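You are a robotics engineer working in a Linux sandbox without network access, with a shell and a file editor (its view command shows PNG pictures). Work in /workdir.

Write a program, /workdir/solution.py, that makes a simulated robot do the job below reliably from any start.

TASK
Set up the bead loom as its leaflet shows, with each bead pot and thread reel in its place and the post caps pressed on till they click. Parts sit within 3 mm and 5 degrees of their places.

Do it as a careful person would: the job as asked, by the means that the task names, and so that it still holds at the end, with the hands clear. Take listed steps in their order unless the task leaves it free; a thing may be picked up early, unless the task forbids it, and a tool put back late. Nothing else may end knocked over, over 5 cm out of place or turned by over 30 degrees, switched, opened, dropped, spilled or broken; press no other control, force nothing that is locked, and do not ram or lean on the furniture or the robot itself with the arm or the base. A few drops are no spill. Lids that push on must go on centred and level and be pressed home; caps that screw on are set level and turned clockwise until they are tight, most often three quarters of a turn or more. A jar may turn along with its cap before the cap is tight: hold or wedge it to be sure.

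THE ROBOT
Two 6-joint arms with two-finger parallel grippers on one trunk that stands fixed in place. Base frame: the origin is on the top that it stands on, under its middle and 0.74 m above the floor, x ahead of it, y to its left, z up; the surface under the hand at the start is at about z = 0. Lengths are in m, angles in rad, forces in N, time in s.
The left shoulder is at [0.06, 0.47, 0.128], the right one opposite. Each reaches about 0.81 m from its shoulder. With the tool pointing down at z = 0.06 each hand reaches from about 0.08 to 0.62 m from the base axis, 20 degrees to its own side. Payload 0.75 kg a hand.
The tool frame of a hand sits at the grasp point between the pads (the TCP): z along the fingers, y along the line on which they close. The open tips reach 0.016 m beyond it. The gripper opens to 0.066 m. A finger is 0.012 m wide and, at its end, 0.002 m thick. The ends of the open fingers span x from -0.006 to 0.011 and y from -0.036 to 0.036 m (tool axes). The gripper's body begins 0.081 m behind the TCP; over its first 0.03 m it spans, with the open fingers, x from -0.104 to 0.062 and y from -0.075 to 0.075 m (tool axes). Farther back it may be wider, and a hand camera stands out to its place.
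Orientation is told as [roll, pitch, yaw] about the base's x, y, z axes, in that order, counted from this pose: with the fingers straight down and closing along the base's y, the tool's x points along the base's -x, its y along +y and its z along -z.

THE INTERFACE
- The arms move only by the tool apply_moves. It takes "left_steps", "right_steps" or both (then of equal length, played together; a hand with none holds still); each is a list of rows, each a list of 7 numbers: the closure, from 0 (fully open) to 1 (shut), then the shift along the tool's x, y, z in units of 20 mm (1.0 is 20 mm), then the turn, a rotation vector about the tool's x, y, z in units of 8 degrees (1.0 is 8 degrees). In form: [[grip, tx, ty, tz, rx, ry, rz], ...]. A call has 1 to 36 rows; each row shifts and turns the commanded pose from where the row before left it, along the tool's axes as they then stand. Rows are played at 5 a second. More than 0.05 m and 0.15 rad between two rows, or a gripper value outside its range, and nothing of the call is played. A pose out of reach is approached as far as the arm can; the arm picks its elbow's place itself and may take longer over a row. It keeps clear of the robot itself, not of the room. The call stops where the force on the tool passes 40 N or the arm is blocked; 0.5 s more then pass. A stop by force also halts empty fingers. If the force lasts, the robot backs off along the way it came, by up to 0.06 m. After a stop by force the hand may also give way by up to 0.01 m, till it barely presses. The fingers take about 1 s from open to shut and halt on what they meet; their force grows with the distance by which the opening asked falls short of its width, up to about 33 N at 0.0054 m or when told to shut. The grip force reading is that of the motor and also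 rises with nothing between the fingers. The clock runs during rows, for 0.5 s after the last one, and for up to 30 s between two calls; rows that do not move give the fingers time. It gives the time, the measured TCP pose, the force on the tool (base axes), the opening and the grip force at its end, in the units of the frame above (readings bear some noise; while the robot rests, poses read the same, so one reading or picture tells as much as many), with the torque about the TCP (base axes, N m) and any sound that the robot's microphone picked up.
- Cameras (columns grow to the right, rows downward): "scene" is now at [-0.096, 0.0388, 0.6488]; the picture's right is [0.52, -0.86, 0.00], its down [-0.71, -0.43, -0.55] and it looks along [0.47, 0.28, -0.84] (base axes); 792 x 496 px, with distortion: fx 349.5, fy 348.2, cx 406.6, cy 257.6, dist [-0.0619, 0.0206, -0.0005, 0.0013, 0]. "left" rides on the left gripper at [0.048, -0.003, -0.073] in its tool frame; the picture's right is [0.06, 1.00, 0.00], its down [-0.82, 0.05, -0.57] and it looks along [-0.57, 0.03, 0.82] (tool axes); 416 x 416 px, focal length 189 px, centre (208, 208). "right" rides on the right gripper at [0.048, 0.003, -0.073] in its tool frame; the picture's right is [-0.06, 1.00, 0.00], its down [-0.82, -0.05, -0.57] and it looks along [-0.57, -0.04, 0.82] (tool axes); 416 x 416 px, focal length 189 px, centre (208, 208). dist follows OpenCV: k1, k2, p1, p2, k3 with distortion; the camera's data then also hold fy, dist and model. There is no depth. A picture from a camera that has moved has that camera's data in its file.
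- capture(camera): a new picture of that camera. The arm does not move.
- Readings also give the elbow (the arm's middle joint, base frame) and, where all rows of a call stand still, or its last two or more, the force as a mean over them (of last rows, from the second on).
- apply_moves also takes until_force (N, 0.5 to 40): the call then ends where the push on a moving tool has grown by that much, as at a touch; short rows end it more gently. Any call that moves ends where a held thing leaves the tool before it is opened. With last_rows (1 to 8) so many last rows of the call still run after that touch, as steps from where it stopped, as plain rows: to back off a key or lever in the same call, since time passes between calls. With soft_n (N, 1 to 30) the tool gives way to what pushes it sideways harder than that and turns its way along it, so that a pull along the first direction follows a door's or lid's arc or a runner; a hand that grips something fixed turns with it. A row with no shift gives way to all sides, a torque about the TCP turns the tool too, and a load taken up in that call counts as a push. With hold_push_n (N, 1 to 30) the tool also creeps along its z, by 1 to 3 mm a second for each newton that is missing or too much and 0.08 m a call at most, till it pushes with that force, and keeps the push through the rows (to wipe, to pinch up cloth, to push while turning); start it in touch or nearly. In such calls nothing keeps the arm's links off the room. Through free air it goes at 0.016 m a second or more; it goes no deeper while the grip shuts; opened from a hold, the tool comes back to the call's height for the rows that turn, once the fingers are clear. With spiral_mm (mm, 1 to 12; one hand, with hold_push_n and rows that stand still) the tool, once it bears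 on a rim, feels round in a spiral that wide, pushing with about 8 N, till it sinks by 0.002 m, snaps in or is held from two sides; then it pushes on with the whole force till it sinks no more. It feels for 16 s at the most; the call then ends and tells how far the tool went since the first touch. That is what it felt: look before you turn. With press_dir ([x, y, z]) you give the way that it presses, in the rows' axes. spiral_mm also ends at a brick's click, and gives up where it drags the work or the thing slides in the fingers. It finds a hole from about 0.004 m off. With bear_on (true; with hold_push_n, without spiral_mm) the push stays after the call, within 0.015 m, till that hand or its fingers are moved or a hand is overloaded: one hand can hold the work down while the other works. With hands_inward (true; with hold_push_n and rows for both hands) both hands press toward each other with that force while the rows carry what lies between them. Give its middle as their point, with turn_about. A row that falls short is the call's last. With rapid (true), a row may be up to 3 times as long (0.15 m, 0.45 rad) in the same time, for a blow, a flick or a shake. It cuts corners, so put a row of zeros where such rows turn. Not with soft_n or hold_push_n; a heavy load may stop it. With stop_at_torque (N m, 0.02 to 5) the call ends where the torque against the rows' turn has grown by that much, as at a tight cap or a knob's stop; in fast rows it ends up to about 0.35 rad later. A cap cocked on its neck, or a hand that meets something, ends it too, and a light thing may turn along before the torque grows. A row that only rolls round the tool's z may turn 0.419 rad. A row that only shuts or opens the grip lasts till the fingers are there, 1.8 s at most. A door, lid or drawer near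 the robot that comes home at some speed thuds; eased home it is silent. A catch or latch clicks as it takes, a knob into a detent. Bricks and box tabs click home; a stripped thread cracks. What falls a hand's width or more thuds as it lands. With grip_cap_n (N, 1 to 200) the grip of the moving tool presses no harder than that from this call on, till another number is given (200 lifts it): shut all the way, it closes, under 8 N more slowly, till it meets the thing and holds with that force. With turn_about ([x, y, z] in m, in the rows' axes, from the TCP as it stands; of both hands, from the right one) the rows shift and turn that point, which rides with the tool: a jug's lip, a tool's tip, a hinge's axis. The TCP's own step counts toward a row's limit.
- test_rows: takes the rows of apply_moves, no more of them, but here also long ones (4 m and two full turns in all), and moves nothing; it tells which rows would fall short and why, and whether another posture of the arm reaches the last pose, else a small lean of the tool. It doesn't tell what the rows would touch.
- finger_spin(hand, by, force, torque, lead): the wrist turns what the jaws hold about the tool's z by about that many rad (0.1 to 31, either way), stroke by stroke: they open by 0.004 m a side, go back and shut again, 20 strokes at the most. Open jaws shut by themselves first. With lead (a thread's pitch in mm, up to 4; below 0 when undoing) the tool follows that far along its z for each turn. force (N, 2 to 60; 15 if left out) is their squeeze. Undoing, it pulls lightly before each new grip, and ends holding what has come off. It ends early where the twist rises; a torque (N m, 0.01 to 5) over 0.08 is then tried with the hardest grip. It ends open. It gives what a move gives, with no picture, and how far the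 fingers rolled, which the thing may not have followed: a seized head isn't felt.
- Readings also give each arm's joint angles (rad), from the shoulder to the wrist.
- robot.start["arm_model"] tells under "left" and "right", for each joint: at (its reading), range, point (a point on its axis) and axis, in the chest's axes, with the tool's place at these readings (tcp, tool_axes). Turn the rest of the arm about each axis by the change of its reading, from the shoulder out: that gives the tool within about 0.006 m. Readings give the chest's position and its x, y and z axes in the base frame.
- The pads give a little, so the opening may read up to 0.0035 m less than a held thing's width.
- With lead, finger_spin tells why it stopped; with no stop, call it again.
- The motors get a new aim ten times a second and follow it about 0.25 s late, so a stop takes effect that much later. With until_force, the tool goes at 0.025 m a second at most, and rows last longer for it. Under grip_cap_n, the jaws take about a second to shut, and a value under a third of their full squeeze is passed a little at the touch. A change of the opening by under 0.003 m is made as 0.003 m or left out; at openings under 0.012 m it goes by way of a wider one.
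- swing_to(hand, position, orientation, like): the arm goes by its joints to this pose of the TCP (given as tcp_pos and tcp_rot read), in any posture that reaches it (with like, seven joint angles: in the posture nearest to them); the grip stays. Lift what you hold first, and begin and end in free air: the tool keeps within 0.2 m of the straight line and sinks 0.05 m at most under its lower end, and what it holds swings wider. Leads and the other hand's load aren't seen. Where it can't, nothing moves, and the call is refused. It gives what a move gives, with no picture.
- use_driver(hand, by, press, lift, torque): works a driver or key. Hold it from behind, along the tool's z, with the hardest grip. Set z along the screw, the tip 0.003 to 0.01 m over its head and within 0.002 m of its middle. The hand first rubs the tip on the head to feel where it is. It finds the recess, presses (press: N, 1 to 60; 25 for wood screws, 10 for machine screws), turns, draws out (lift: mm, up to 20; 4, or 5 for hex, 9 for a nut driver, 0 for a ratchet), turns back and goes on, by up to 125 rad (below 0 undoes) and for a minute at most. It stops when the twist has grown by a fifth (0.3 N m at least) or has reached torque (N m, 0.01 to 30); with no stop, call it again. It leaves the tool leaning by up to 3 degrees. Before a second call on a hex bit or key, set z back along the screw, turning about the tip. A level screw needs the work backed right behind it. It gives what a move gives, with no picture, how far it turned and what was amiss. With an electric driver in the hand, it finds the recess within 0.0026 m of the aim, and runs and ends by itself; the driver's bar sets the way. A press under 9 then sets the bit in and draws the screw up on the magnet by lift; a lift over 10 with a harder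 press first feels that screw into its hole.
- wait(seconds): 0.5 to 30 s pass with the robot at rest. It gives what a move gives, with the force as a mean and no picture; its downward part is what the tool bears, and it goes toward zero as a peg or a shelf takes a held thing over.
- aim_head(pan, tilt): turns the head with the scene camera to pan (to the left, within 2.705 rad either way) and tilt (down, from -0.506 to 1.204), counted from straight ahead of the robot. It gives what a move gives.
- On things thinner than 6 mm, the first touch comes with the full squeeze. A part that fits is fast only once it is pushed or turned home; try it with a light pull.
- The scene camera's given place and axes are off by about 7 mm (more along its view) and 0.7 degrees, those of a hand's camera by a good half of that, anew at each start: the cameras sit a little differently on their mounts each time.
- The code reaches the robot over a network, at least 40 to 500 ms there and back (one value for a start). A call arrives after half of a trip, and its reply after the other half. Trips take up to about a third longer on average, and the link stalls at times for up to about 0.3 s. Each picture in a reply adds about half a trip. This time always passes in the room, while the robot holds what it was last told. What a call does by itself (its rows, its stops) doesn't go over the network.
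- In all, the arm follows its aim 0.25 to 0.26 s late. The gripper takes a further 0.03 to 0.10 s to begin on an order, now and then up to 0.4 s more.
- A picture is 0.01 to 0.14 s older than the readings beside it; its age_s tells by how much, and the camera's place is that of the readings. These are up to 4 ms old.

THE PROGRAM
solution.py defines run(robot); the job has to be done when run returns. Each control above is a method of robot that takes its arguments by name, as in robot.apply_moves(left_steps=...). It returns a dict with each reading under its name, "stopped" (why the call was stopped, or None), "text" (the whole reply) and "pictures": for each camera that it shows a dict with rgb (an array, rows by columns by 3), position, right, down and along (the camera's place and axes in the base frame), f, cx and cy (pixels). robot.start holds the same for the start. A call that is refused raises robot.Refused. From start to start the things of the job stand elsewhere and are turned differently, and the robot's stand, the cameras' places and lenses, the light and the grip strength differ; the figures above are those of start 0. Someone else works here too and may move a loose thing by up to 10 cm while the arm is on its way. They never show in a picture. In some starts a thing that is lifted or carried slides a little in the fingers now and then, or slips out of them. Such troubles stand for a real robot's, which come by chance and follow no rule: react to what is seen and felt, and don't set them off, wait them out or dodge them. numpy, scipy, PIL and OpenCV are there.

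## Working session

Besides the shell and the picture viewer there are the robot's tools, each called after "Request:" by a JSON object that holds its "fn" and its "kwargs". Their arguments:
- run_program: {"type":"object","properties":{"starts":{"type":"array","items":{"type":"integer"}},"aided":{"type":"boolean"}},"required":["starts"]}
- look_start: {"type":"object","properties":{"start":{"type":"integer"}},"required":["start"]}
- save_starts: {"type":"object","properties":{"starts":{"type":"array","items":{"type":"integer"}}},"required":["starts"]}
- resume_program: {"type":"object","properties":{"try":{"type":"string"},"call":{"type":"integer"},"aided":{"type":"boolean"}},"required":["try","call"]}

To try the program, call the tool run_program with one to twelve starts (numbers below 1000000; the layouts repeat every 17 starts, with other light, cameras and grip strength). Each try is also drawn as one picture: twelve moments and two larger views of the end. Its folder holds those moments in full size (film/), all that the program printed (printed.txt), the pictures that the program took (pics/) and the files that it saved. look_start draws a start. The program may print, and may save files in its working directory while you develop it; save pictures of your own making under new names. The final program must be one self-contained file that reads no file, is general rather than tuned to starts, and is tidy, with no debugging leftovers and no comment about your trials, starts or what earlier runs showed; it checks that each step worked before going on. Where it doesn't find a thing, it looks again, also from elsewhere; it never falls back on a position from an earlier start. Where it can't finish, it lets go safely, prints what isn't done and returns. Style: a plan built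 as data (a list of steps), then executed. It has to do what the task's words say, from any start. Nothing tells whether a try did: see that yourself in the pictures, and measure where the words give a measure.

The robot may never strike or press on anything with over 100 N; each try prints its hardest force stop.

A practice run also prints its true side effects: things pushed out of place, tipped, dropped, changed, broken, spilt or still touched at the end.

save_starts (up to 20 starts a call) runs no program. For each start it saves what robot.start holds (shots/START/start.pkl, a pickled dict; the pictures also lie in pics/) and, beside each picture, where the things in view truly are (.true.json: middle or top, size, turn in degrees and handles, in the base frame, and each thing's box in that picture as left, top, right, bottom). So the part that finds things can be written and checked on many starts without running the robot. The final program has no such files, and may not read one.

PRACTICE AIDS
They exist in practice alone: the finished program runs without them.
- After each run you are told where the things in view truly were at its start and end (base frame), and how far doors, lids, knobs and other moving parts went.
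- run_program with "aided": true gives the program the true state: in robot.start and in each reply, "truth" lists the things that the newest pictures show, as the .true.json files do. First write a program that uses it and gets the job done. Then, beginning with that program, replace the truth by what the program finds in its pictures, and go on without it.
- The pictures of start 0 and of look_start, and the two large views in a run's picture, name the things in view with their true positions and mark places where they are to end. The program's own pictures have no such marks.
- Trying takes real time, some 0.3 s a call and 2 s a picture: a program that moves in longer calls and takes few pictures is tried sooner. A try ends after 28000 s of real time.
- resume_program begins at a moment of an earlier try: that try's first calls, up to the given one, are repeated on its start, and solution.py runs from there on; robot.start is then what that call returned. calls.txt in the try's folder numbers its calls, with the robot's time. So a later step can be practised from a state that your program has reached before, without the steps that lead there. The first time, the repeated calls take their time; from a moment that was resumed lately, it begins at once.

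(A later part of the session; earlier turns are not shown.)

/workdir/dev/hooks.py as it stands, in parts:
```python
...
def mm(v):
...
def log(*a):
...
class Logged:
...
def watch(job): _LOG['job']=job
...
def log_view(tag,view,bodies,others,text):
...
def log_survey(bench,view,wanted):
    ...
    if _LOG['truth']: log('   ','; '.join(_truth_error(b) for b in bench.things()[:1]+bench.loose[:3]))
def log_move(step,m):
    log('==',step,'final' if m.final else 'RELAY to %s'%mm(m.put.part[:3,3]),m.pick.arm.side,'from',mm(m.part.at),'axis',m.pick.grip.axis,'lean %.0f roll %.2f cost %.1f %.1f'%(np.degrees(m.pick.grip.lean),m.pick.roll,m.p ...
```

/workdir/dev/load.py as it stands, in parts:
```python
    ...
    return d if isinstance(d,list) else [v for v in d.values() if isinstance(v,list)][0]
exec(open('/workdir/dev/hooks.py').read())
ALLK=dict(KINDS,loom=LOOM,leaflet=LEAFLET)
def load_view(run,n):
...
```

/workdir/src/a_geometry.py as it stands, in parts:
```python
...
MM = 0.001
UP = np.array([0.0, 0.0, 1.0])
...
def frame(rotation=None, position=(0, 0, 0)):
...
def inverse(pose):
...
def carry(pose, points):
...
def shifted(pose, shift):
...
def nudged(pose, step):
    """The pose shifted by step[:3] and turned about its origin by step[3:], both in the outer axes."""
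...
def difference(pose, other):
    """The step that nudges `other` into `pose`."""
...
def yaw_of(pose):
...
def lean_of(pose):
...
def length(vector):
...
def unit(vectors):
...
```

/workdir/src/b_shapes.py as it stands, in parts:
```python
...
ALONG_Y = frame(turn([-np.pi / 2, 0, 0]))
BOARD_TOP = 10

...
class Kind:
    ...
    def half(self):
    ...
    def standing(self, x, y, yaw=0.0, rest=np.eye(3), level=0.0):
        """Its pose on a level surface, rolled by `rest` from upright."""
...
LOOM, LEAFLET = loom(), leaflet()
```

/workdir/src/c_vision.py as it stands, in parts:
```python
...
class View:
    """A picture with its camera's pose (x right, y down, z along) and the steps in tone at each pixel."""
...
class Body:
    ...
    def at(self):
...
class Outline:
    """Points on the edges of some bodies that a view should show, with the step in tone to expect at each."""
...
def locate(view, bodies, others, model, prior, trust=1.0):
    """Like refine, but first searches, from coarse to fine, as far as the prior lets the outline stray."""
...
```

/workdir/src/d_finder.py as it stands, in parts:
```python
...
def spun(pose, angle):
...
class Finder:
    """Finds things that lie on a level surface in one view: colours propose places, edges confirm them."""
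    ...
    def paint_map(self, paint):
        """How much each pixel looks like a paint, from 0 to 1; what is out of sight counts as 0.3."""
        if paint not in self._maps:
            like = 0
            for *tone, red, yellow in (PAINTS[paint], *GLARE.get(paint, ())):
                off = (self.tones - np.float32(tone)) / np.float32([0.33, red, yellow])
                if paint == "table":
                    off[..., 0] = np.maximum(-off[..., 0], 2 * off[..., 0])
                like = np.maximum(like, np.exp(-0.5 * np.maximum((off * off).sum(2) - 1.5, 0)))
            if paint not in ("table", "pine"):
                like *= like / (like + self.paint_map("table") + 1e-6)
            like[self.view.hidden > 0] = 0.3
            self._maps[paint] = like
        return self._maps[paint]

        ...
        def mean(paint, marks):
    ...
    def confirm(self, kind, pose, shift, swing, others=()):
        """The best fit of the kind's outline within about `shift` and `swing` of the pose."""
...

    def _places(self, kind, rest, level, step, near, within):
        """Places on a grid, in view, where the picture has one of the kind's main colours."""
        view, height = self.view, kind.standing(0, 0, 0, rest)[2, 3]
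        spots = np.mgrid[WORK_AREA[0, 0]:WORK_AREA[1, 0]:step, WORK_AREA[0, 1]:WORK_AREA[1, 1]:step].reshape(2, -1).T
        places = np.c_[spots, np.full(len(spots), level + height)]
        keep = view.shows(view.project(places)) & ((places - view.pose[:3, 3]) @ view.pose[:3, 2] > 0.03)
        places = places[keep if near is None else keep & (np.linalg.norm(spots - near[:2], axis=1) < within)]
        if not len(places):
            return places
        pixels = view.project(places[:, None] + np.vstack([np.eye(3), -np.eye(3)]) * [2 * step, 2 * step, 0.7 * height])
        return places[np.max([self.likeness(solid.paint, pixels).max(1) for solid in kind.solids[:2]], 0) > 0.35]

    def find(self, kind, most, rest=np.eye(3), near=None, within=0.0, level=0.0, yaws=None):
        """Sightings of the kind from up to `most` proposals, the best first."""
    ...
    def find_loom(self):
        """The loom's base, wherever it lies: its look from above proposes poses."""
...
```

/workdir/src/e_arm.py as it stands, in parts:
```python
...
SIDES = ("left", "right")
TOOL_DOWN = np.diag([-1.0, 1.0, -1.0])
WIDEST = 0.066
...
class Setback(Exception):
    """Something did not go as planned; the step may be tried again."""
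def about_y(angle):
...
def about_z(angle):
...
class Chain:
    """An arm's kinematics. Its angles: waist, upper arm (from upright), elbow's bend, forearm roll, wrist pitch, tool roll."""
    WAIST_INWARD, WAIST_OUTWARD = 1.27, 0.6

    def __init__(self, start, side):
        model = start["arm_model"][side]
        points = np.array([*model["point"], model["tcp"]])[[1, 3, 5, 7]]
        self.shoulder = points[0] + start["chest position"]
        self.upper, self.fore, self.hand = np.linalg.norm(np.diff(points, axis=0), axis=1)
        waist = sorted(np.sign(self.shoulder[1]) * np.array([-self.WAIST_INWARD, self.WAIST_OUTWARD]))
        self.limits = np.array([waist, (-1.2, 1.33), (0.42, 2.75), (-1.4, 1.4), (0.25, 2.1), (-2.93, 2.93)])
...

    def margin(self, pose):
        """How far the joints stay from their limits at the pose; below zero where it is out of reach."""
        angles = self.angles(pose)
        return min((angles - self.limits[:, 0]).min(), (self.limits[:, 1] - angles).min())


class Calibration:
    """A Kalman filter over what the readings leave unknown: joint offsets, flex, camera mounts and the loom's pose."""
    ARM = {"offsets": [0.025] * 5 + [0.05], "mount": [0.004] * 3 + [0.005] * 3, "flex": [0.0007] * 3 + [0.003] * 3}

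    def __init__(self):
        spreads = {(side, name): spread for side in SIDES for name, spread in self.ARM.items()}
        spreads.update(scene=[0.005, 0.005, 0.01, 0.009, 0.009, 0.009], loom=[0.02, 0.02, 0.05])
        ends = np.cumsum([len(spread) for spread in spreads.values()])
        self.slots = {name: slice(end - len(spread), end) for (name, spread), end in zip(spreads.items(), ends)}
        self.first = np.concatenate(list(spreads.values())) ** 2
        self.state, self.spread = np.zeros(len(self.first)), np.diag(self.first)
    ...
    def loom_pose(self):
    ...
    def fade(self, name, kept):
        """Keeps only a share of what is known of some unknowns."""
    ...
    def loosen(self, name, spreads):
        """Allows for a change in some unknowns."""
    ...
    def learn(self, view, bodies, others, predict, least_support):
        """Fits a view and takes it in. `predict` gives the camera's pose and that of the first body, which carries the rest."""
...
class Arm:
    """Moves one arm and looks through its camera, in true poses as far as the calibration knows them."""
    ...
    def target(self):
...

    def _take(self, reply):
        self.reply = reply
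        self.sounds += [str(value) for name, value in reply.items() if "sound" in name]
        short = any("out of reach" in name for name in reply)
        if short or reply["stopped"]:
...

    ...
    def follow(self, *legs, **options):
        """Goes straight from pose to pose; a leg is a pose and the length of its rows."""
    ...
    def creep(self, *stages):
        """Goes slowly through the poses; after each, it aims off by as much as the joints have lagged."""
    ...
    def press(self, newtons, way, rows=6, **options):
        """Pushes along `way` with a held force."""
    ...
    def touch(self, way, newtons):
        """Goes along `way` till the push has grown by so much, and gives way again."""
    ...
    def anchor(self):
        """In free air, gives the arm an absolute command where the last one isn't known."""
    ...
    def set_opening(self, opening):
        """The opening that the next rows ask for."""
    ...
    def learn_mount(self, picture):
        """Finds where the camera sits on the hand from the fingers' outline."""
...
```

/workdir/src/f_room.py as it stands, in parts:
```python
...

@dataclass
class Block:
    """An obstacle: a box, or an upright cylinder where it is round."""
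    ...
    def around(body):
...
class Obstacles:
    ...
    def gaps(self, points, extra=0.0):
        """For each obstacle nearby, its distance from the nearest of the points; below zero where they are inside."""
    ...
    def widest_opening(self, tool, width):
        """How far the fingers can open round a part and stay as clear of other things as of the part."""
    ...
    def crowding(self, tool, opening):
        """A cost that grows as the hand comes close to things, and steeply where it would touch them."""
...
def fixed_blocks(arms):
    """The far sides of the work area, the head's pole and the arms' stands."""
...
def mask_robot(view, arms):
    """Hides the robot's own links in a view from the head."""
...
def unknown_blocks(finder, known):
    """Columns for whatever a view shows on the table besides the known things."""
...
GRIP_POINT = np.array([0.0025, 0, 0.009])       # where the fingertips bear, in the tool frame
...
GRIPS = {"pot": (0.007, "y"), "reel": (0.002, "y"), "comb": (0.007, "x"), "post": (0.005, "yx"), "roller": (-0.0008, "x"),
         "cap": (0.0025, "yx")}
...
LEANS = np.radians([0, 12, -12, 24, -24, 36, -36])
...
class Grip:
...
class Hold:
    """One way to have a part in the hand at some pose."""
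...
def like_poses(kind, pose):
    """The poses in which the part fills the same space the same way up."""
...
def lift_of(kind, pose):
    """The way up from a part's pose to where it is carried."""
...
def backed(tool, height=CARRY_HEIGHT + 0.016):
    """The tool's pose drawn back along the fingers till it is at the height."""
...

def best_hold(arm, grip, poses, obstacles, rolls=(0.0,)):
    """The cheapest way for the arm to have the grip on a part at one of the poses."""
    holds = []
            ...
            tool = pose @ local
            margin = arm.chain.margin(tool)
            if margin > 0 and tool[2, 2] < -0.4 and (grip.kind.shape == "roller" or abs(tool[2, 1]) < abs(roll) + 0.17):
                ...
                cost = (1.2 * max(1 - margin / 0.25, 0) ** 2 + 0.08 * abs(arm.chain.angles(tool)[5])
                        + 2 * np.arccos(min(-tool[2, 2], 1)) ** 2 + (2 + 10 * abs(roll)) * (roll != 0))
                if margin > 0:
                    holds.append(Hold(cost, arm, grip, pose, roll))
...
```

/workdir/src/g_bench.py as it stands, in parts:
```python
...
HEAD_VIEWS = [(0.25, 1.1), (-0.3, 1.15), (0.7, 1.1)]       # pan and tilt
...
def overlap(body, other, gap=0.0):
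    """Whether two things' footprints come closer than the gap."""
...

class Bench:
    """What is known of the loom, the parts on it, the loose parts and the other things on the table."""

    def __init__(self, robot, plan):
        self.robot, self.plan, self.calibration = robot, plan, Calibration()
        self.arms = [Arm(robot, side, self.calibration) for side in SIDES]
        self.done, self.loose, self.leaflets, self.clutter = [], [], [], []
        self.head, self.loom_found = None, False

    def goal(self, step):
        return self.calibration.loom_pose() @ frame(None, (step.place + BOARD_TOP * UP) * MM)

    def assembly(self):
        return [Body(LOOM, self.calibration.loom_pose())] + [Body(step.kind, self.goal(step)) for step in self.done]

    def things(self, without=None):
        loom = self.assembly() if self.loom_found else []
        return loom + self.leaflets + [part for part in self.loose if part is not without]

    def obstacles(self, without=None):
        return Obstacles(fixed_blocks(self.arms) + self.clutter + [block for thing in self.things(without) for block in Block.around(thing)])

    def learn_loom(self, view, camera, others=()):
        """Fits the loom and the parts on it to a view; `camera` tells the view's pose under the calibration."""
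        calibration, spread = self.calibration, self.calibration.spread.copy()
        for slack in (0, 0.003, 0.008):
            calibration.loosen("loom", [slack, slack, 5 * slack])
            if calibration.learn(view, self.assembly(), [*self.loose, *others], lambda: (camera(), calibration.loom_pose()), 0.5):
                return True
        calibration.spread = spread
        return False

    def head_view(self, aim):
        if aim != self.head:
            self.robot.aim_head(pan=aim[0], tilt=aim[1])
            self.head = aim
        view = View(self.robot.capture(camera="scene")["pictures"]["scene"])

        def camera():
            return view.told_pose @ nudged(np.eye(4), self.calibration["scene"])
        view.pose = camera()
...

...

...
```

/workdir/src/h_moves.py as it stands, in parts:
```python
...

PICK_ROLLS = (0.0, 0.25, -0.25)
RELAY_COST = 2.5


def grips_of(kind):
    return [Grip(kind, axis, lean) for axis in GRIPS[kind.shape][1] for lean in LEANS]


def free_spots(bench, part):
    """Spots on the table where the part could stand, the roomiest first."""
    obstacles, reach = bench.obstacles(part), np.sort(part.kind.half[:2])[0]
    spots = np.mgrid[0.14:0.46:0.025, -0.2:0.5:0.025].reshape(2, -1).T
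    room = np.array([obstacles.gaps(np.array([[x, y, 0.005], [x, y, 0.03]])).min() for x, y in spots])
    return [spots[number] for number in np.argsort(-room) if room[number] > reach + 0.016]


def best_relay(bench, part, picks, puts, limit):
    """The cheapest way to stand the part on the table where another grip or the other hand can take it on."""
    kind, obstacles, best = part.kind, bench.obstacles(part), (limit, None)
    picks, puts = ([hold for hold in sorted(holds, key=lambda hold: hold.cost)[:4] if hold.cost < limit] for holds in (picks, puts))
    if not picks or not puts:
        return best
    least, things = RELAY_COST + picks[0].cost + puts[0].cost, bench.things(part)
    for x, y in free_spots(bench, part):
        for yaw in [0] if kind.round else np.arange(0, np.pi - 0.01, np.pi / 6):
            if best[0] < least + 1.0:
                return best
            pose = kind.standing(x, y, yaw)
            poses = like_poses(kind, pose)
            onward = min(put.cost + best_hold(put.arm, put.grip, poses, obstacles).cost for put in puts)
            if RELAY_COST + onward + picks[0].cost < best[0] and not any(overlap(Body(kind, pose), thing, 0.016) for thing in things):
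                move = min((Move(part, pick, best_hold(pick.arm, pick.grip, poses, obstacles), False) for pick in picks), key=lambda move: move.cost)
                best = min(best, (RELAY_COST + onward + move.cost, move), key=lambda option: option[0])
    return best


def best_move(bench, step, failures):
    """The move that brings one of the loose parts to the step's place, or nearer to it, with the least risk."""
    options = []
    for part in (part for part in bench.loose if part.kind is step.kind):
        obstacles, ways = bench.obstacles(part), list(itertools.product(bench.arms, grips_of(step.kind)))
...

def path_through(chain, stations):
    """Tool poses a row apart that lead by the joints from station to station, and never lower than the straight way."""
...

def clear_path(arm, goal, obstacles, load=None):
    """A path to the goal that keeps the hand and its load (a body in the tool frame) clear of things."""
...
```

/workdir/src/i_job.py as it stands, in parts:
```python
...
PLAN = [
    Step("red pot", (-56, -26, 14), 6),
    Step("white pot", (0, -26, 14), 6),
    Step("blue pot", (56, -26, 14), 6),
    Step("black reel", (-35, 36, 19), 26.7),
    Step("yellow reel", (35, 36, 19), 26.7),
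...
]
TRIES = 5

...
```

```bash
cd /workdir
python3 - <<'E'
p='/workdir/src/b_shapes.py'; s=open(p).read()
s=s.replace("BOARD_TOP = 10","BOARD_TOP = 9.5")
open(p,'w').write(s)

p='/workdir/src/e_arm.py'; s=open(p).read()
s=s.replace("WAIST_INWARD, WAIST_OUTWARD = 1.27, 0.6","WAIST_INWARD, WAIST_OUTWARD = 1.3, 0.6")
a=s.index('\n    def margin(self, pose)'); b=s.index('\n\nclass Calibration')
s=s[:a]+s[b:]
s=s.replace('''    def _take(self''','''    def margin(self, pose):
        """How far the joints stay from their limits at the pose; below zero where it is out of reach."""
        angles, limits = self.chain.angles(pose) - self.calibration[self.side, "offsets"], self.chain.limits
        return min((angles - limits[:, 0]).min(), (limits[:, 1] - angles).min())

    def _take(self''')
open(p,'w').write(s)

p='/workdir/src/f_room.py'; s=open(p).read()
s=s.replace("arm.chain.margin(","arm.margin(")
open(p,'w').write(s)

p='/workdir/src/d_finder.py'; s=open(p).read()
s=s.replace('''                if paint == "table":
                    off[..., 0] = np.maximum(-off[..., 0], 2 * off[..., 0])
''','''                off[..., 0] = np.maximum(-off[..., 0], 2 * off[..., 0]) if paint == "table" else np.maximum(-0.65 * off[..., 0], off[..., 0])
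''')
s=s.replace('''    def _places(''','''    def settle(self, sighting):
        """Fits a sighting again with its height free too, which takes up the error in the camera's height."""
        camera, pose = self.view.pose, sighting.pose
        fit = locate(self.view, [sighting], self.known, lambda values: (camera, [nudged(pose, np.r_[values[:3], 0, 0, values[3]])]),
                     [0.003, 0.003, 0.004, 1e-4 if sighting.kind.round and lean_of(pose) < 0.1 else 0.06], 0.3)
        sighting.support = fit.support[0] * (fit.seen[0] > 25)
        return sighting

    def _places(''')
open(p,'w').write(s)

p='/workdir/src/g_bench.py'; s=open(p).read()
a=s.index('class Bench')
s=s[:a]+'''class Bench:
    """What is known of the loom, the parts on it, the loose parts and the other things on the table."""

    def __init__(self, robot, plan):
        self.robot, self.plan, self.calibration = robot, plan, Calibration()
        self.arms = [Arm(robot, side, self.calibration) for side in SIDES]
        self.done, self.loose, self.leaflets, self.clutter, self.doubted = [], [], [], [], []
        self.head, self.loom_found = None, False

    def goal(self, step):
        return self.calibration.loom_pose() @ frame(None, (step.place + BOARD_TOP * UP) * MM)

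    def assembly(self):
        return [Body(LOOM, self.calibration.loom_pose())] + [Body(step.kind, self.goal(step)) for step in self.done]

    def things(self, without=None):
        loom = self.assembly() if self.loom_found else []
        return loom + self.leaflets + [part for part in self.loose if part is not without]

    def obstacles(self, without=None):
        return Obstacles(fixed_blocks(self.arms) + self.clutter + [block for thing in self.things(without) for block in Block.around(thing)])

    def is_free(self, body, without=None, gap=-0.004):
        return not any(overlap(body, thing, gap) for thing in self.things(without))

    def learn_loom(self, view, camera, others=()):
        """Fits the loom and the parts on it to a view; `camera` tells the view's pose under the calibration."""
        calibration, spread = self.calibration, self.calibration.spread.copy()
        for slack in (0, 0.003, 0.008):
            calibration.loosen("loom", [slack, slack, 5 * slack])
            if calibration.learn(view, self.assembly(), [*self.loose, *others], lambda: (camera(), calibration.loom_pose()), 0.5):
                view.pose = camera()
                return True
        calibration.spread = spread
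        return False

    # ------------------------------------------------------------ from the head

    def head_view(self, aim):
        if aim != self.head:
            self.robot.aim_head(pan=aim[0], tilt=aim[1])
            self.head = aim
        view = View(self.robot.capture(camera="scene")["pictures"]["scene"])

        def camera():
            return view.told_pose @ nudged(np.eye(4), self.calibration["scene"])
        view.pose = camera()
        mask_robot(view, self.arms)
        self.loom_found = self.loom_found and self.learn_loom(view, camera)
        if not self.loom_found:
            loom = Finder(view).find_loom()
            if loom.support > 0.4:
                self.calibration.fade("loom", 0)
                self.calibration["loom"][:] = *loom.at[:2], yaw_of(loom.pose)
                self.loom_found = self.learn_loom(view, camera)
        return view

    def trust_in(self, sighting):
        doubts = sum(doubt.kind is sighting.kind and length(doubt.at - sighting.at) < 0.015 for doubt in self.doubted)
        return sighting.merit * 0.8 ** doubts

    def survey(self, in_hand=None):
        """Finds the loom, the leaflets and the loose parts afresh, turning the head while any are missing."""
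        wanted, self.loose, finders = [step.kind for step in self.plan if step not in self.done], [], []
        if in_hand:
            wanted.remove(in_hand)
        for aim in HEAD_VIEWS:
            view = self.head_view(aim)
            if not self.loom_found:
                continue
            finders.append(Finder(view, self.assembly()))
            for leaflet in [] if self.leaflets else finders[-1].find(LEAFLET, 5, yaws=[-0.15, 0, 0.15]):
                if leaflet.support > 0.2 and self.is_free(leaflet):
                    self.leaflets.append(leaflet)
            sightings = [sighting for kind in dict.fromkeys(wanted) for sighting in finders[-1].find(kind, 2 * wanted.count(kind) + 3)]
            for sighting in sorted(sightings, key=self.trust_in, reverse=True):
                if self.trust_in(sighting) > 0.4 and sighting.kind in wanted and self.is_free(sighting):
                    wanted.remove(sighting.kind)
                    self.loose.append(sighting)
            self.clutter = unknown_blocks(finders[0], self.things())
            log_survey(self, view, wanted)  #D
            if not wanted:
                break
        if not self.loom_found:
            raise Setback("the loom is not in sight")

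    # ------------------------------------------------------------ from a hand

    def spot(self, arm, part, shift):
        """Looks from the hand for a loose part that should be within about `shift` of where it was last seen."""
        view, tool = arm.look()
        if Outline(view, self.assembly()[:1], self.things()[1:]).strength.sum() > 120 and not self.learn_loom(view, lambda: tool() @ arm.mount):
            log_view("loom", view, self.assembly(), self.loose, "not seen while spotting")  #D
            raise Setback("the loom is not where it was")
        kind, finder = part.kind, Finder(view, [thing for thing in self.things(part) if thing.kind is not LEAFLET])
        swing = 0 if kind.round else min(1.5 * shift / length(kind.half), 0.8)
        guesses = [spun(part.pose, angle) for angle in ((0, np.pi / 2) if kind.shape in ("post", "cap") else (0,))]
        found = [finder.settle(finder.confirm(kind, pose, shift, swing)) for pose in guesses]
        if max(sighting.merit for sighting in found) < 0.5:
            found += [finder.settle(other) for other in finder.find(kind, 4, near=part.at, within=0.13) if self.is_free(other, part)]
        best = max(found, key=lambda sighting: sighting.merit)
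        log_view("spot", view, [best], finder.known, "merit %.2f support %.2f moved %s" % (best.merit, best.support, mm(difference(best.pose, part.pose))))  #D
        if best.merit < 0.33 or best.support < 0.5:
            self.doubted.append(part)
            raise Setback(f"the {kind.name} is not where it was")
        part.pose = best.pose

    def fit_load(self, view, tool, load):
        """Finds how the load sits in the fingers, which it may have slid in. Tells whether it was seen."""
        camera, pivot, pose, others = view.pose, frame(None, GRIP_POINT), load.pose, self.things()

        def fit_from(start, spread):
            def in_hand(values):
                return pivot @ nudged(np.eye(4), start + values) @ inverse(pivot) @ pose
            fit = locate(view, [Body(load.kind, tool)], others, lambda values: (camera, [tool @ in_hand(values)]), spread, 0.15)
            slide = length((start + fit.values) * [100, 0, 100, 0, 8, 0])
            return fit.support[0] - 0.06 * np.sqrt(slide), in_hand(fit.values)
        fits = [fit_from(np.zeros(6), [0.001, 0.0004, 0.0012, 0.006, 0.012, 0.006])]
        for drop, twist in itertools.product((-0.004, 0.001, 0.006), (-0.12, 0, 0.12)) if fits[0][0] < 0.8 else ():
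            fits.append(fit_from(np.array([0, 0, drop, 0, twist, 0]), [0.002, 0.0004, 0.002, 0.01, 0.04, 0.01]))
        score, best = max(fits, key=lambda fit: fit[0])
        log("held first %.2f best %.2f change %s" % (fits[0][0], score, mm(difference(best, pose))))  #D
        if score > 0.3:
            load.pose = best
        return score > 0.3

    def sits_right(self, view, step):
        """Whether a view shows the step's part in its place."""
        camera, goal, others = view.pose, self.goal(step), self.things()
        part = others.pop(1 + self.done.index(step))
        fit = locate(view, [part], others, lambda values: (camera, [nudged(goal, values)]), [0.002, 0.002, 0.002, 0.03, 0.03, 0.03], 0.15)
        log_view("check", view, [part], others, "support %.2f seen %d off %s" % (fit.support[0], fit.seen[0], mm(fit.values)))  #D
        return fit.support[0] > 0.4 and length(fit.values[:3]) < 0.003 and length(fit.values[3:]) < np.radians(5)
'''
open(p,'w').write(s)

p='/workdir/src/h_moves.py'; s=open(p).read()
a=s.index('@dataclass\nclass Move'); b=s.index('def path_through')
s=s[:a]+'''PICK_ROLLS = (0.0, 0.25, -0.25)
RELAY_COST = 2.5


@dataclass(eq=False)
class Load(Body):
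    """A part in the hand; its pose is in the tool frame."""
    grip: Grip = None


@dataclass
class Move:
    """A part taken up and put down with one grip."""
    part: Body
    pick: Hold
    put: Hold
    rest: float = 0.0       # the cost of what is left to do where it doesn't end in the part's place

    @property
    def cost(self):
        return self.pick.cost + self.put.cost + self.rest


def cheapest(options):
    return min(options, key=lambda option: option.cost)


class Planner:
    """Chooses the hand, the grip and, where one grip won't do, a stop on the table."""

    def __init__(self, bench):
        self.bench, self.failed = bench, []

    def hold(self, arm, grip, pose, obstacles, rolls=(0.0,)):
        return best_hold(arm, grip, like_poses(grip.kind, pose), obstacles, rolls, [hold.tool for hold in self.failed if hold.arm is arm])

    def free_spots(self, part):
        """Spots on the table where the part could stand, the roomiest first."""
        obstacles = self.bench.obstacles(part)
        spots = np.mgrid[0.14:0.46:0.025, -0.2:0.5:0.025].reshape(2, -1).T
        room = np.array([obstacles.gaps(np.array([[x, y, 0.005], [x, y, 0.03]])).min() for x, y in spots])
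        return [spots[number] for number in np.argsort(-room) if room[number] > part.kind.half[:2].min() + 0.016]

    def relay(self, best, part, picks, puts):
        """A move cheaper than `best`, if there is one, that stands the part where another grip or the other hand takes it on."""
        kind, obstacles = part.kind, self.bench.obstacles(part)
        picks, puts = (sorted((hold for hold in holds if hold.arm), key=lambda hold: hold.cost)[:4] for holds in (picks, puts))
        if not picks or not puts or best.cost < RELAY_COST + picks[0].cost + puts[0].cost + 1:
            return best
        for (x, y), yaw in itertools.product(self.free_spots(part), [0] if kind.round else np.arange(6) * np.pi / 6):
            pose = kind.standing(x, y, yaw)
            rest = RELAY_COST + min(put.cost + self.hold(put.arm, put.grip, pose, obstacles).cost for put in puts)
            if rest + picks[0].cost < best.cost and self.bench.is_free(Body(kind, pose), part, 0.016):
                best = cheapest([best, *(Move(part, pick, self.hold(pick.arm, pick.grip, pose, obstacles), rest) for pick in picks)])
            if best.cost < RELAY_COST + picks[0].cost + puts[0].cost + 1:
                break
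        return best

    def move(self, step, arm=None, load=None):
        """The move that brings the load, or one of the loose parts, to the step's place or nearer to it, with the least risk."""
        bench, kind, options = self.bench, step.kind, []
        ways = [(hand, Grip(kind, axis, lean)) for hand in bench.arms for axis in GRIPS[kind.shape][1] for lean in LEANS]
        for part in [load] if load else [part for part in bench.loose if part.kind is kind]:
            obstacles = bench.obstacles(part)
            picks = [Hold(0, arm, load.grip)] if load else [self.hold(*way, part.pose, obstacles, PICK_ROLLS) for way in ways]
            puts = [self.hold(*way, bench.goal(step), obstacles) for way in ways]
            direct = [Move(part, pick, self.hold(arm, load.grip, bench.goal(step), obstacles) if load else put) for pick, put in zip(picks, puts)]
            options.append((cheapest(direct), picks, puts))
        if not options:
            raise Setback(f"no {step.part} is in sight")
        best = cheapest(move for move, _, _ in options)
        for move, picks, puts in options:
            best = self.relay(best, move.part, picks, puts)
        if not np.isfinite(best.cost):
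            raise Setback(f"no way was found to bring the {step.part} to its place")
        return best


'''+s[b:]
open(p,'w').write(s)

p='/workdir/src/f_room.py'; s=open(p).read()
s=s.replace('''def best_hold(arm, grip, poses, obstacles, rolls=(0.0,)):
    """The cheapest way for the arm to have the grip on a part at one of the poses."""''','''def best_hold(arm, grip, poses, obstacles, rolls=(0.0,), failed=()):
    """The cheapest way for the arm to have the grip on a part at one of the poses; it shuns tool poses that have failed."""''')
s=s.replace('''(2 + 10 * abs(roll)) * (roll != 0))''','''(2 + 10 * abs(roll)) * (roll != 0)
                        + sum(2.0 for other in failed if length(difference(tool, other) * [15, 15, 15, 1, 1, 1]) < 0.4))''')
open(p,'w').write(s)

p='/workdir/src/i_job.py'; s=open(p).read()
a=s.index('TRIES = 5')
s=s[:a]+'''MOST_ACTIONS, MOST_SETBACKS = 20, 6       # for one step


class Job:
    def __init__(self, robot, plan):
        self.bench = Bench(robot, plan)
        self.planner = Planner(self.bench)
        self.active, self.load = None, None

    # ------------------------------------------------------------ getting about

    def travel(self, arm, goal):
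        if self.active not in (None, arm):
            self.park(self.active)
        self.active = arm
        arm.anchor()
        arm.follow(*((pose, 0.045) for pose in clear_path(arm, goal, self.bench.obstacles(), self.load)))

    def park(self, arm):
        self.travel(arm, frame(TOOL_DOWN, (0.27, arm.chain.shoulder[1], 0.27)))
        self.active = arm if self.load else None

    def withdraw(self):
        """Takes the working hand up and out of the way from wherever it has got to."""
        arm = self.active
        if arm:
            if self.load and arm.width < self.load.grip.width / 2:
                self.load = None
            if not self.load and arm.closure == 1:
                arm.grip(arm.width + 0.012)
            pose = arm.pose
            arm.follow((shifted(pose, lift_of(self.load.kind, pose @ self.load.pose)) if self.load else backed(pose), 0.015), may_stop=True)
            self.park(arm)

    def survey(self):
        self.withdraw()
        self.bench.survey(self.load and self.load.kind)

    def calibrate(self, arm):
        """Looks at the loom from postures that differ as much as the arm's reach allows."""
        bench, chain, obstacles = self.bench, arm.chain, self.bench.obstacles()
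        poses = []
        for x, yaw, lean, height in itertools.product((-0.11, 0, 0.11), np.arange(-3, 3.1, 0.5), (-0.6, -0.3, 0, 0.3), (0.15, 0.2)):
            rotation, spot = about_z(yaw) @ about_y(lean) @ TOOL_DOWN, carry(bench.calibration.loom_pose(), (x, 0, 0))
            sight = rotation @ unit(np.array([-0.35, 0, 1]))
            pose = frame(rotation, spot + sight * (height - spot[2]) / sight[2])
            if arm.margin(pose) > 0.12 and abs(chain.angles(pose)[5]) < 1.8 and obstacles.crowding(pose, WIDEST) == 0:
                poses.append(pose)
        angles, taken, good = np.reshape([chain.angles(pose) for pose in poses], (-1, 6)) * [2, 2, 2, 1, 1, 0.5], [], 0
        while good < 3 and len(taken) < min(5, len(poses)):
            apart = np.linalg.norm(angles[:, None] - (angles[taken] if taken else angles.mean(0)), axis=2).min(1)
            taken.append(apart.argmax() if taken else apart.argmin())
            self.travel(arm, poses[taken[-1]])
            good += self.look_at_loom(arm) is not None
        if poses and not good:
            raise Setback(f"the {arm.side} hand does not see the loom")

    def prepare(self):
        for arm in self.bench.arms:
            self.park(arm)
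        self.survey()
        for arm in self.bench.arms:
            self.calibrate(arm)
        self.survey()

    def look_at_loom(self, arm):
        """Brings the loom's pose and the load's up to date. Gives the view, if the loom is in it."""
        view, tool = arm.look()
        seen = self.bench.learn_loom(view, lambda: tool() @ arm.mount, [Body(self.load.kind, tool() @ self.load.pose)] if self.load else [])
        if self.load:
            self.bench.fit_load(view, tool(), self.load)
        log_view("loom", view, ([Body(self.load.kind, tool() @ self.load.pose)] if self.load else []) + self.bench.assembly(), [], "seen %s" % seen)  #D
        return view if seen else None

    # ------------------------------------------------------------ handling a part

    def check_load(self, arm):
        if arm.width < self.load.grip.width / 2:
            raise Setback(f"the {self.load.kind.name} has slipped out of the fingers")

    def pick(self, part, hold):
        """Takes the part up, unless it turns out to lie so differently that the move has to be planned anew."""
        bench, arm, kind = self.bench, hold.arm, part.kind
        arm.set_opening(WIDEST)
        self.travel(arm, backed(hold.tool))
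        for shift in (0.014, 0.005):
            bench.spot(arm, part, shift)
            planned, obstacles = hold, bench.obstacles(part)
            poses = [pose for pose in like_poses(kind, part.pose) if length(difference(pose, planned.part)[3:]) < 0.35]
            hold = best_hold(arm, planned.grip, poses, obstacles, (planned.roll,))
            if hold.cost > planned.cost + 2 or length(hold.part[:3, 3] - planned.part[:3, 3]) > 0.025:
                return arm.follow((backed(arm.target), 0.03))
            near = backed(hold.tool, part.at[2] + np.abs(part.pose[2, :3]) @ kind.half + 0.035)
            if arm.target[2, 3] > near[2, 3] + 0.015:
                arm.follow((backed(hold.tool, near[2, 3] + 0.025), 0.025))
                arm.set_opening(obstacles.widest_opening(hold.tool, hold.grip.width))
                arm.follow((near, 0.008))
        arm.creep(*(backed(hold.tool, hold.tool[2, 3] + height) for height in (0.016, 0.006, 0)))
        offset = carry(inverse(arm.pose), part.at) - carry(inverse(hold.tool), part.at)
        arm.grip(0)
        log("gripped width %.1f off %s" % (arm.width / MM, mm(difference(arm.pose, hold.tool))))  #D
        grip = min((Grip(kind, axis, hold.grip.lean) for axis in GRIPS[kind.shape][1]), key=lambda grip: abs(grip.width - 0.0007 - arm.width))
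        if not -0.0045 < arm.width - grip.width < 0.003:
            raise Setback(f"the fingers have not closed on the {kind.name} as they should")
        self.load = Load(kind, shifted(inverse(grip.tool()), offset * [1, 0, 1]), grip)
        bench.loose.remove(part)
        arm.follow((shifted(hold.tool, lift_of(kind, hold.part)), 0.02))
        self.check_load(arm)

    def let_go(self, arm):
        arm.grip(self.bench.obstacles().widest_opening(arm.pose, self.load.grip.width))
        self.load, pose = None, arm.pose
        arm.follow((backed(pose, pose[2, 3] + 0.05), 0.015), (backed(pose), 0.03))

    def stand_on_table(self, hold):
        arm, load = hold.arm, self.load
        self.travel(arm, shifted(hold.tool, lift_of(load.kind, hold.part)))
        self.check_load(arm)
        view, tool = arm.look()
        self.bench.fit_load(view, tool(), load)
        tool = hold.part @ inverse(load.pose)
        arm.follow((shifted(tool, 0.035 * UP), 0.015))
        arm.creep(shifted(tool, 0.02 * UP), shifted(tool, 0.01 * UP))
        arm.touch(-0.02 * UP, 6)
        log("stood", mm(difference(arm.pose, tool)))  #D
        self.bench.loose.append(Body(load.kind, load.kind.standing(*(arm.pose @ load.pose)[:2, 3], yaw_of(hold.part))))
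        self.let_go(arm)

    def insert(self, hold, step):
        bench, arm, load, depth = self.bench, hold.arm, self.load, step.depth * MM
        like = inverse(bench.goal(step)) @ hold.part

        def tool(height):
            return shifted(bench.goal(step) @ like @ inverse(load.pose), height * UP)

        def error():
            return difference(arm.pose @ load.pose, bench.goal(step) @ like)

        def look():
            self.check_load(arm)
            if not self.look_at_loom(arm):
                raise Setback("the loom is not where it was")
        self.travel(arm, tool(lift_of(step.kind, hold.part)[2]))
        look()
        for _ in range(3):
            arm.anchor()
            arm.follow((tool(depth + 0.035), 0.015))
            arm.creep(tool(depth + 0.019), tool(depth + 0.009))
            look()
            arm.creep(tool(depth + 0.005), tool(depth + 0.0015))
            log("at entry", mm(error()))  #D
            arm.follow((nudged(tool(depth - 0.006), arm.bias), 0.002))
            log("entered", mm(error()), arm.force)  #D
            bench.calibration.loosen("loom", [0.0007, 0.0007, 0.004])
            if error()[2] > depth - 0.003:
                arm.press(8, -UP, spiral_mm=3)
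                log("spiral", mm(error()), arm.force, [v for k, v in arm.reply.items() if "went" in k])  #D
                bench.calibration.loosen("loom", [0.002, 0.002, 0.01])
            if error()[2] < depth - 0.003:
                break
            arm.follow((shifted(arm.pose, 0.03 * UP), 0.01))
        else:
            raise Setback(f"the {step.part} does not go in")
        if step.clicks:
            arm.press(25, -UP, rows=10)
            log("pressed", mm(error()), arm.force, [(k, v) for k, v in arm.reply.items() if not k.startswith(("left", "right", "chest", "text"))])  #D
        elif arm.aim_known:
            arm.follow((nudged(tool(-0.002), arm.bias), 0.003))
        if not arm.aim_known:
            arm.touch(-(max(error()[2], 0) + 0.008) * UP, 6)
        log("home", mm(error()), arm.force, arm.sounds)  #D
        if error()[2] > 0.003 and not step.clicks:
            raise Setback(f"the {step.part} does not go home")
        self.let_go(arm)
        bench.done.append(step)
        view = self.look_at_loom(arm)
        if view:
            bench.sits_right(view, step)

    # ------------------------------------------------------------ steps

    def carry_out(self, step):
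        setbacks, stale = 0, False
        for _ in range(MOST_ACTIONS):
            hold = None
            try:
                if stale:
                    self.survey()
                    stale = False
                move = self.planner.move(step, self.active, self.load)
                log_move(step, move, self.load)  #D
                hold = move.put if self.load else move.pick
                if not self.load:
                    self.pick(move.part, hold)
                elif move.rest:
                    self.stand_on_table(hold)
                else:
                    return self.insert(hold, step)
            except Setback as setback:
                print(f"{step}: {setback}")
                log("SETBACK", setback)  #D
                setbacks, stale = setbacks + 1, True
                self.planner.failed += [hold] if hold else []
                if setbacks == MOST_SETBACKS:
                    break
        raise Setback(f"the {step.part} did not get to its place")


def run(robot):
    robot = Logged(robot)  #D
    job = Job(robot, PLAN)
    watch(job)  #D
    for arm in job.bench.arms:
        arm.learn_mount(robot.start["pictures"][arm.side])
    job.prepare()
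    for step in PLAN:
        job.carry_out(step)
    job.withdraw()
'''
open(p,'w').write(s)

p='/workdir/dev/hooks.py'; s=open(p).read()
a=s.index('def log_move')
s=s[:a]+'''def log_move(step,m,load=None):
    if load: log('-- put','RELAY at %s'%mm(m.put.part[:3,3]) if m.rest else 'final','cost %.1f'%m.put.cost)
    else: log('==',step,'RELAY to %s'%mm(m.put.part[:3,3]) if m.rest else 'final',m.pick.arm.side,'from',mm(m.part.at),'axis',m.pick.grip.axis,'lean %.0f roll %.2f cost %.1f %.1f %.1f'%(np.degrees(m.pick.grip.lean),m.pick.roll,m.pick.cost,m.put.cost,m.rest),'cpu %.0f'%_time.process_time())
'''
open(p,'w').write(s)
E
python3 dev/build.py; cat dev/t9.py
```

```text
1752 lines
exec(open('/workdir/dev/load.py').read())
poses=pickle.load(open('/workdir/tmp/scene_poses.pkl','rb'))
N=dict(post=4,comb=2,roller=2,cap=4)
for s in range(17):
    st=start_of(s); T=truth_of(s); v=View(st['pictures']['scene'],poses[s]); t0=time.time(); B=[truth_body(t) for t in T]
    F=Finder(v,B[:1]); line=''
    for n,k in KINDS.items():
        S=F.find(k,2*N.get(n,1)+3); mine=[b for b in B if b.kind is k]; good=[]
        for b in mine:
            c=[x for x in S if length(x.at-b.at)<0.007]
            if not c: line+=' MISS %s(%.2f,%.2f)'%(n,*b.at[:2])
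            else:
                good+=c; dy=wrapped(yaw_of(c[0].pose)-yaw_of(b.pose),np.pi) if not k.round else 0
                if c[0].merit<0.6 or abs(dy)>0.2: line+=' weak %s c%.2f s%.2f y%.1f'%(n,c[0].colour,c[0].support,dy)
        for x in [x for x in S if x not in good][(4-len(mine) if n=='cap' else 0):]:
            if x.merit>0.5 and not(n=="cap" and x.support>0.9):
                o=min(B,key=lambda b:length(b.at-x.at)); line+=' |F %s c%.2f s%.2f %s'%(n,x.colour,x.support,o.kind.name if length(o.at-x.at)<0.07 else x.at[:2].round(2))
    print(s,'%.1fs'%(time.time()-t0),line)
```

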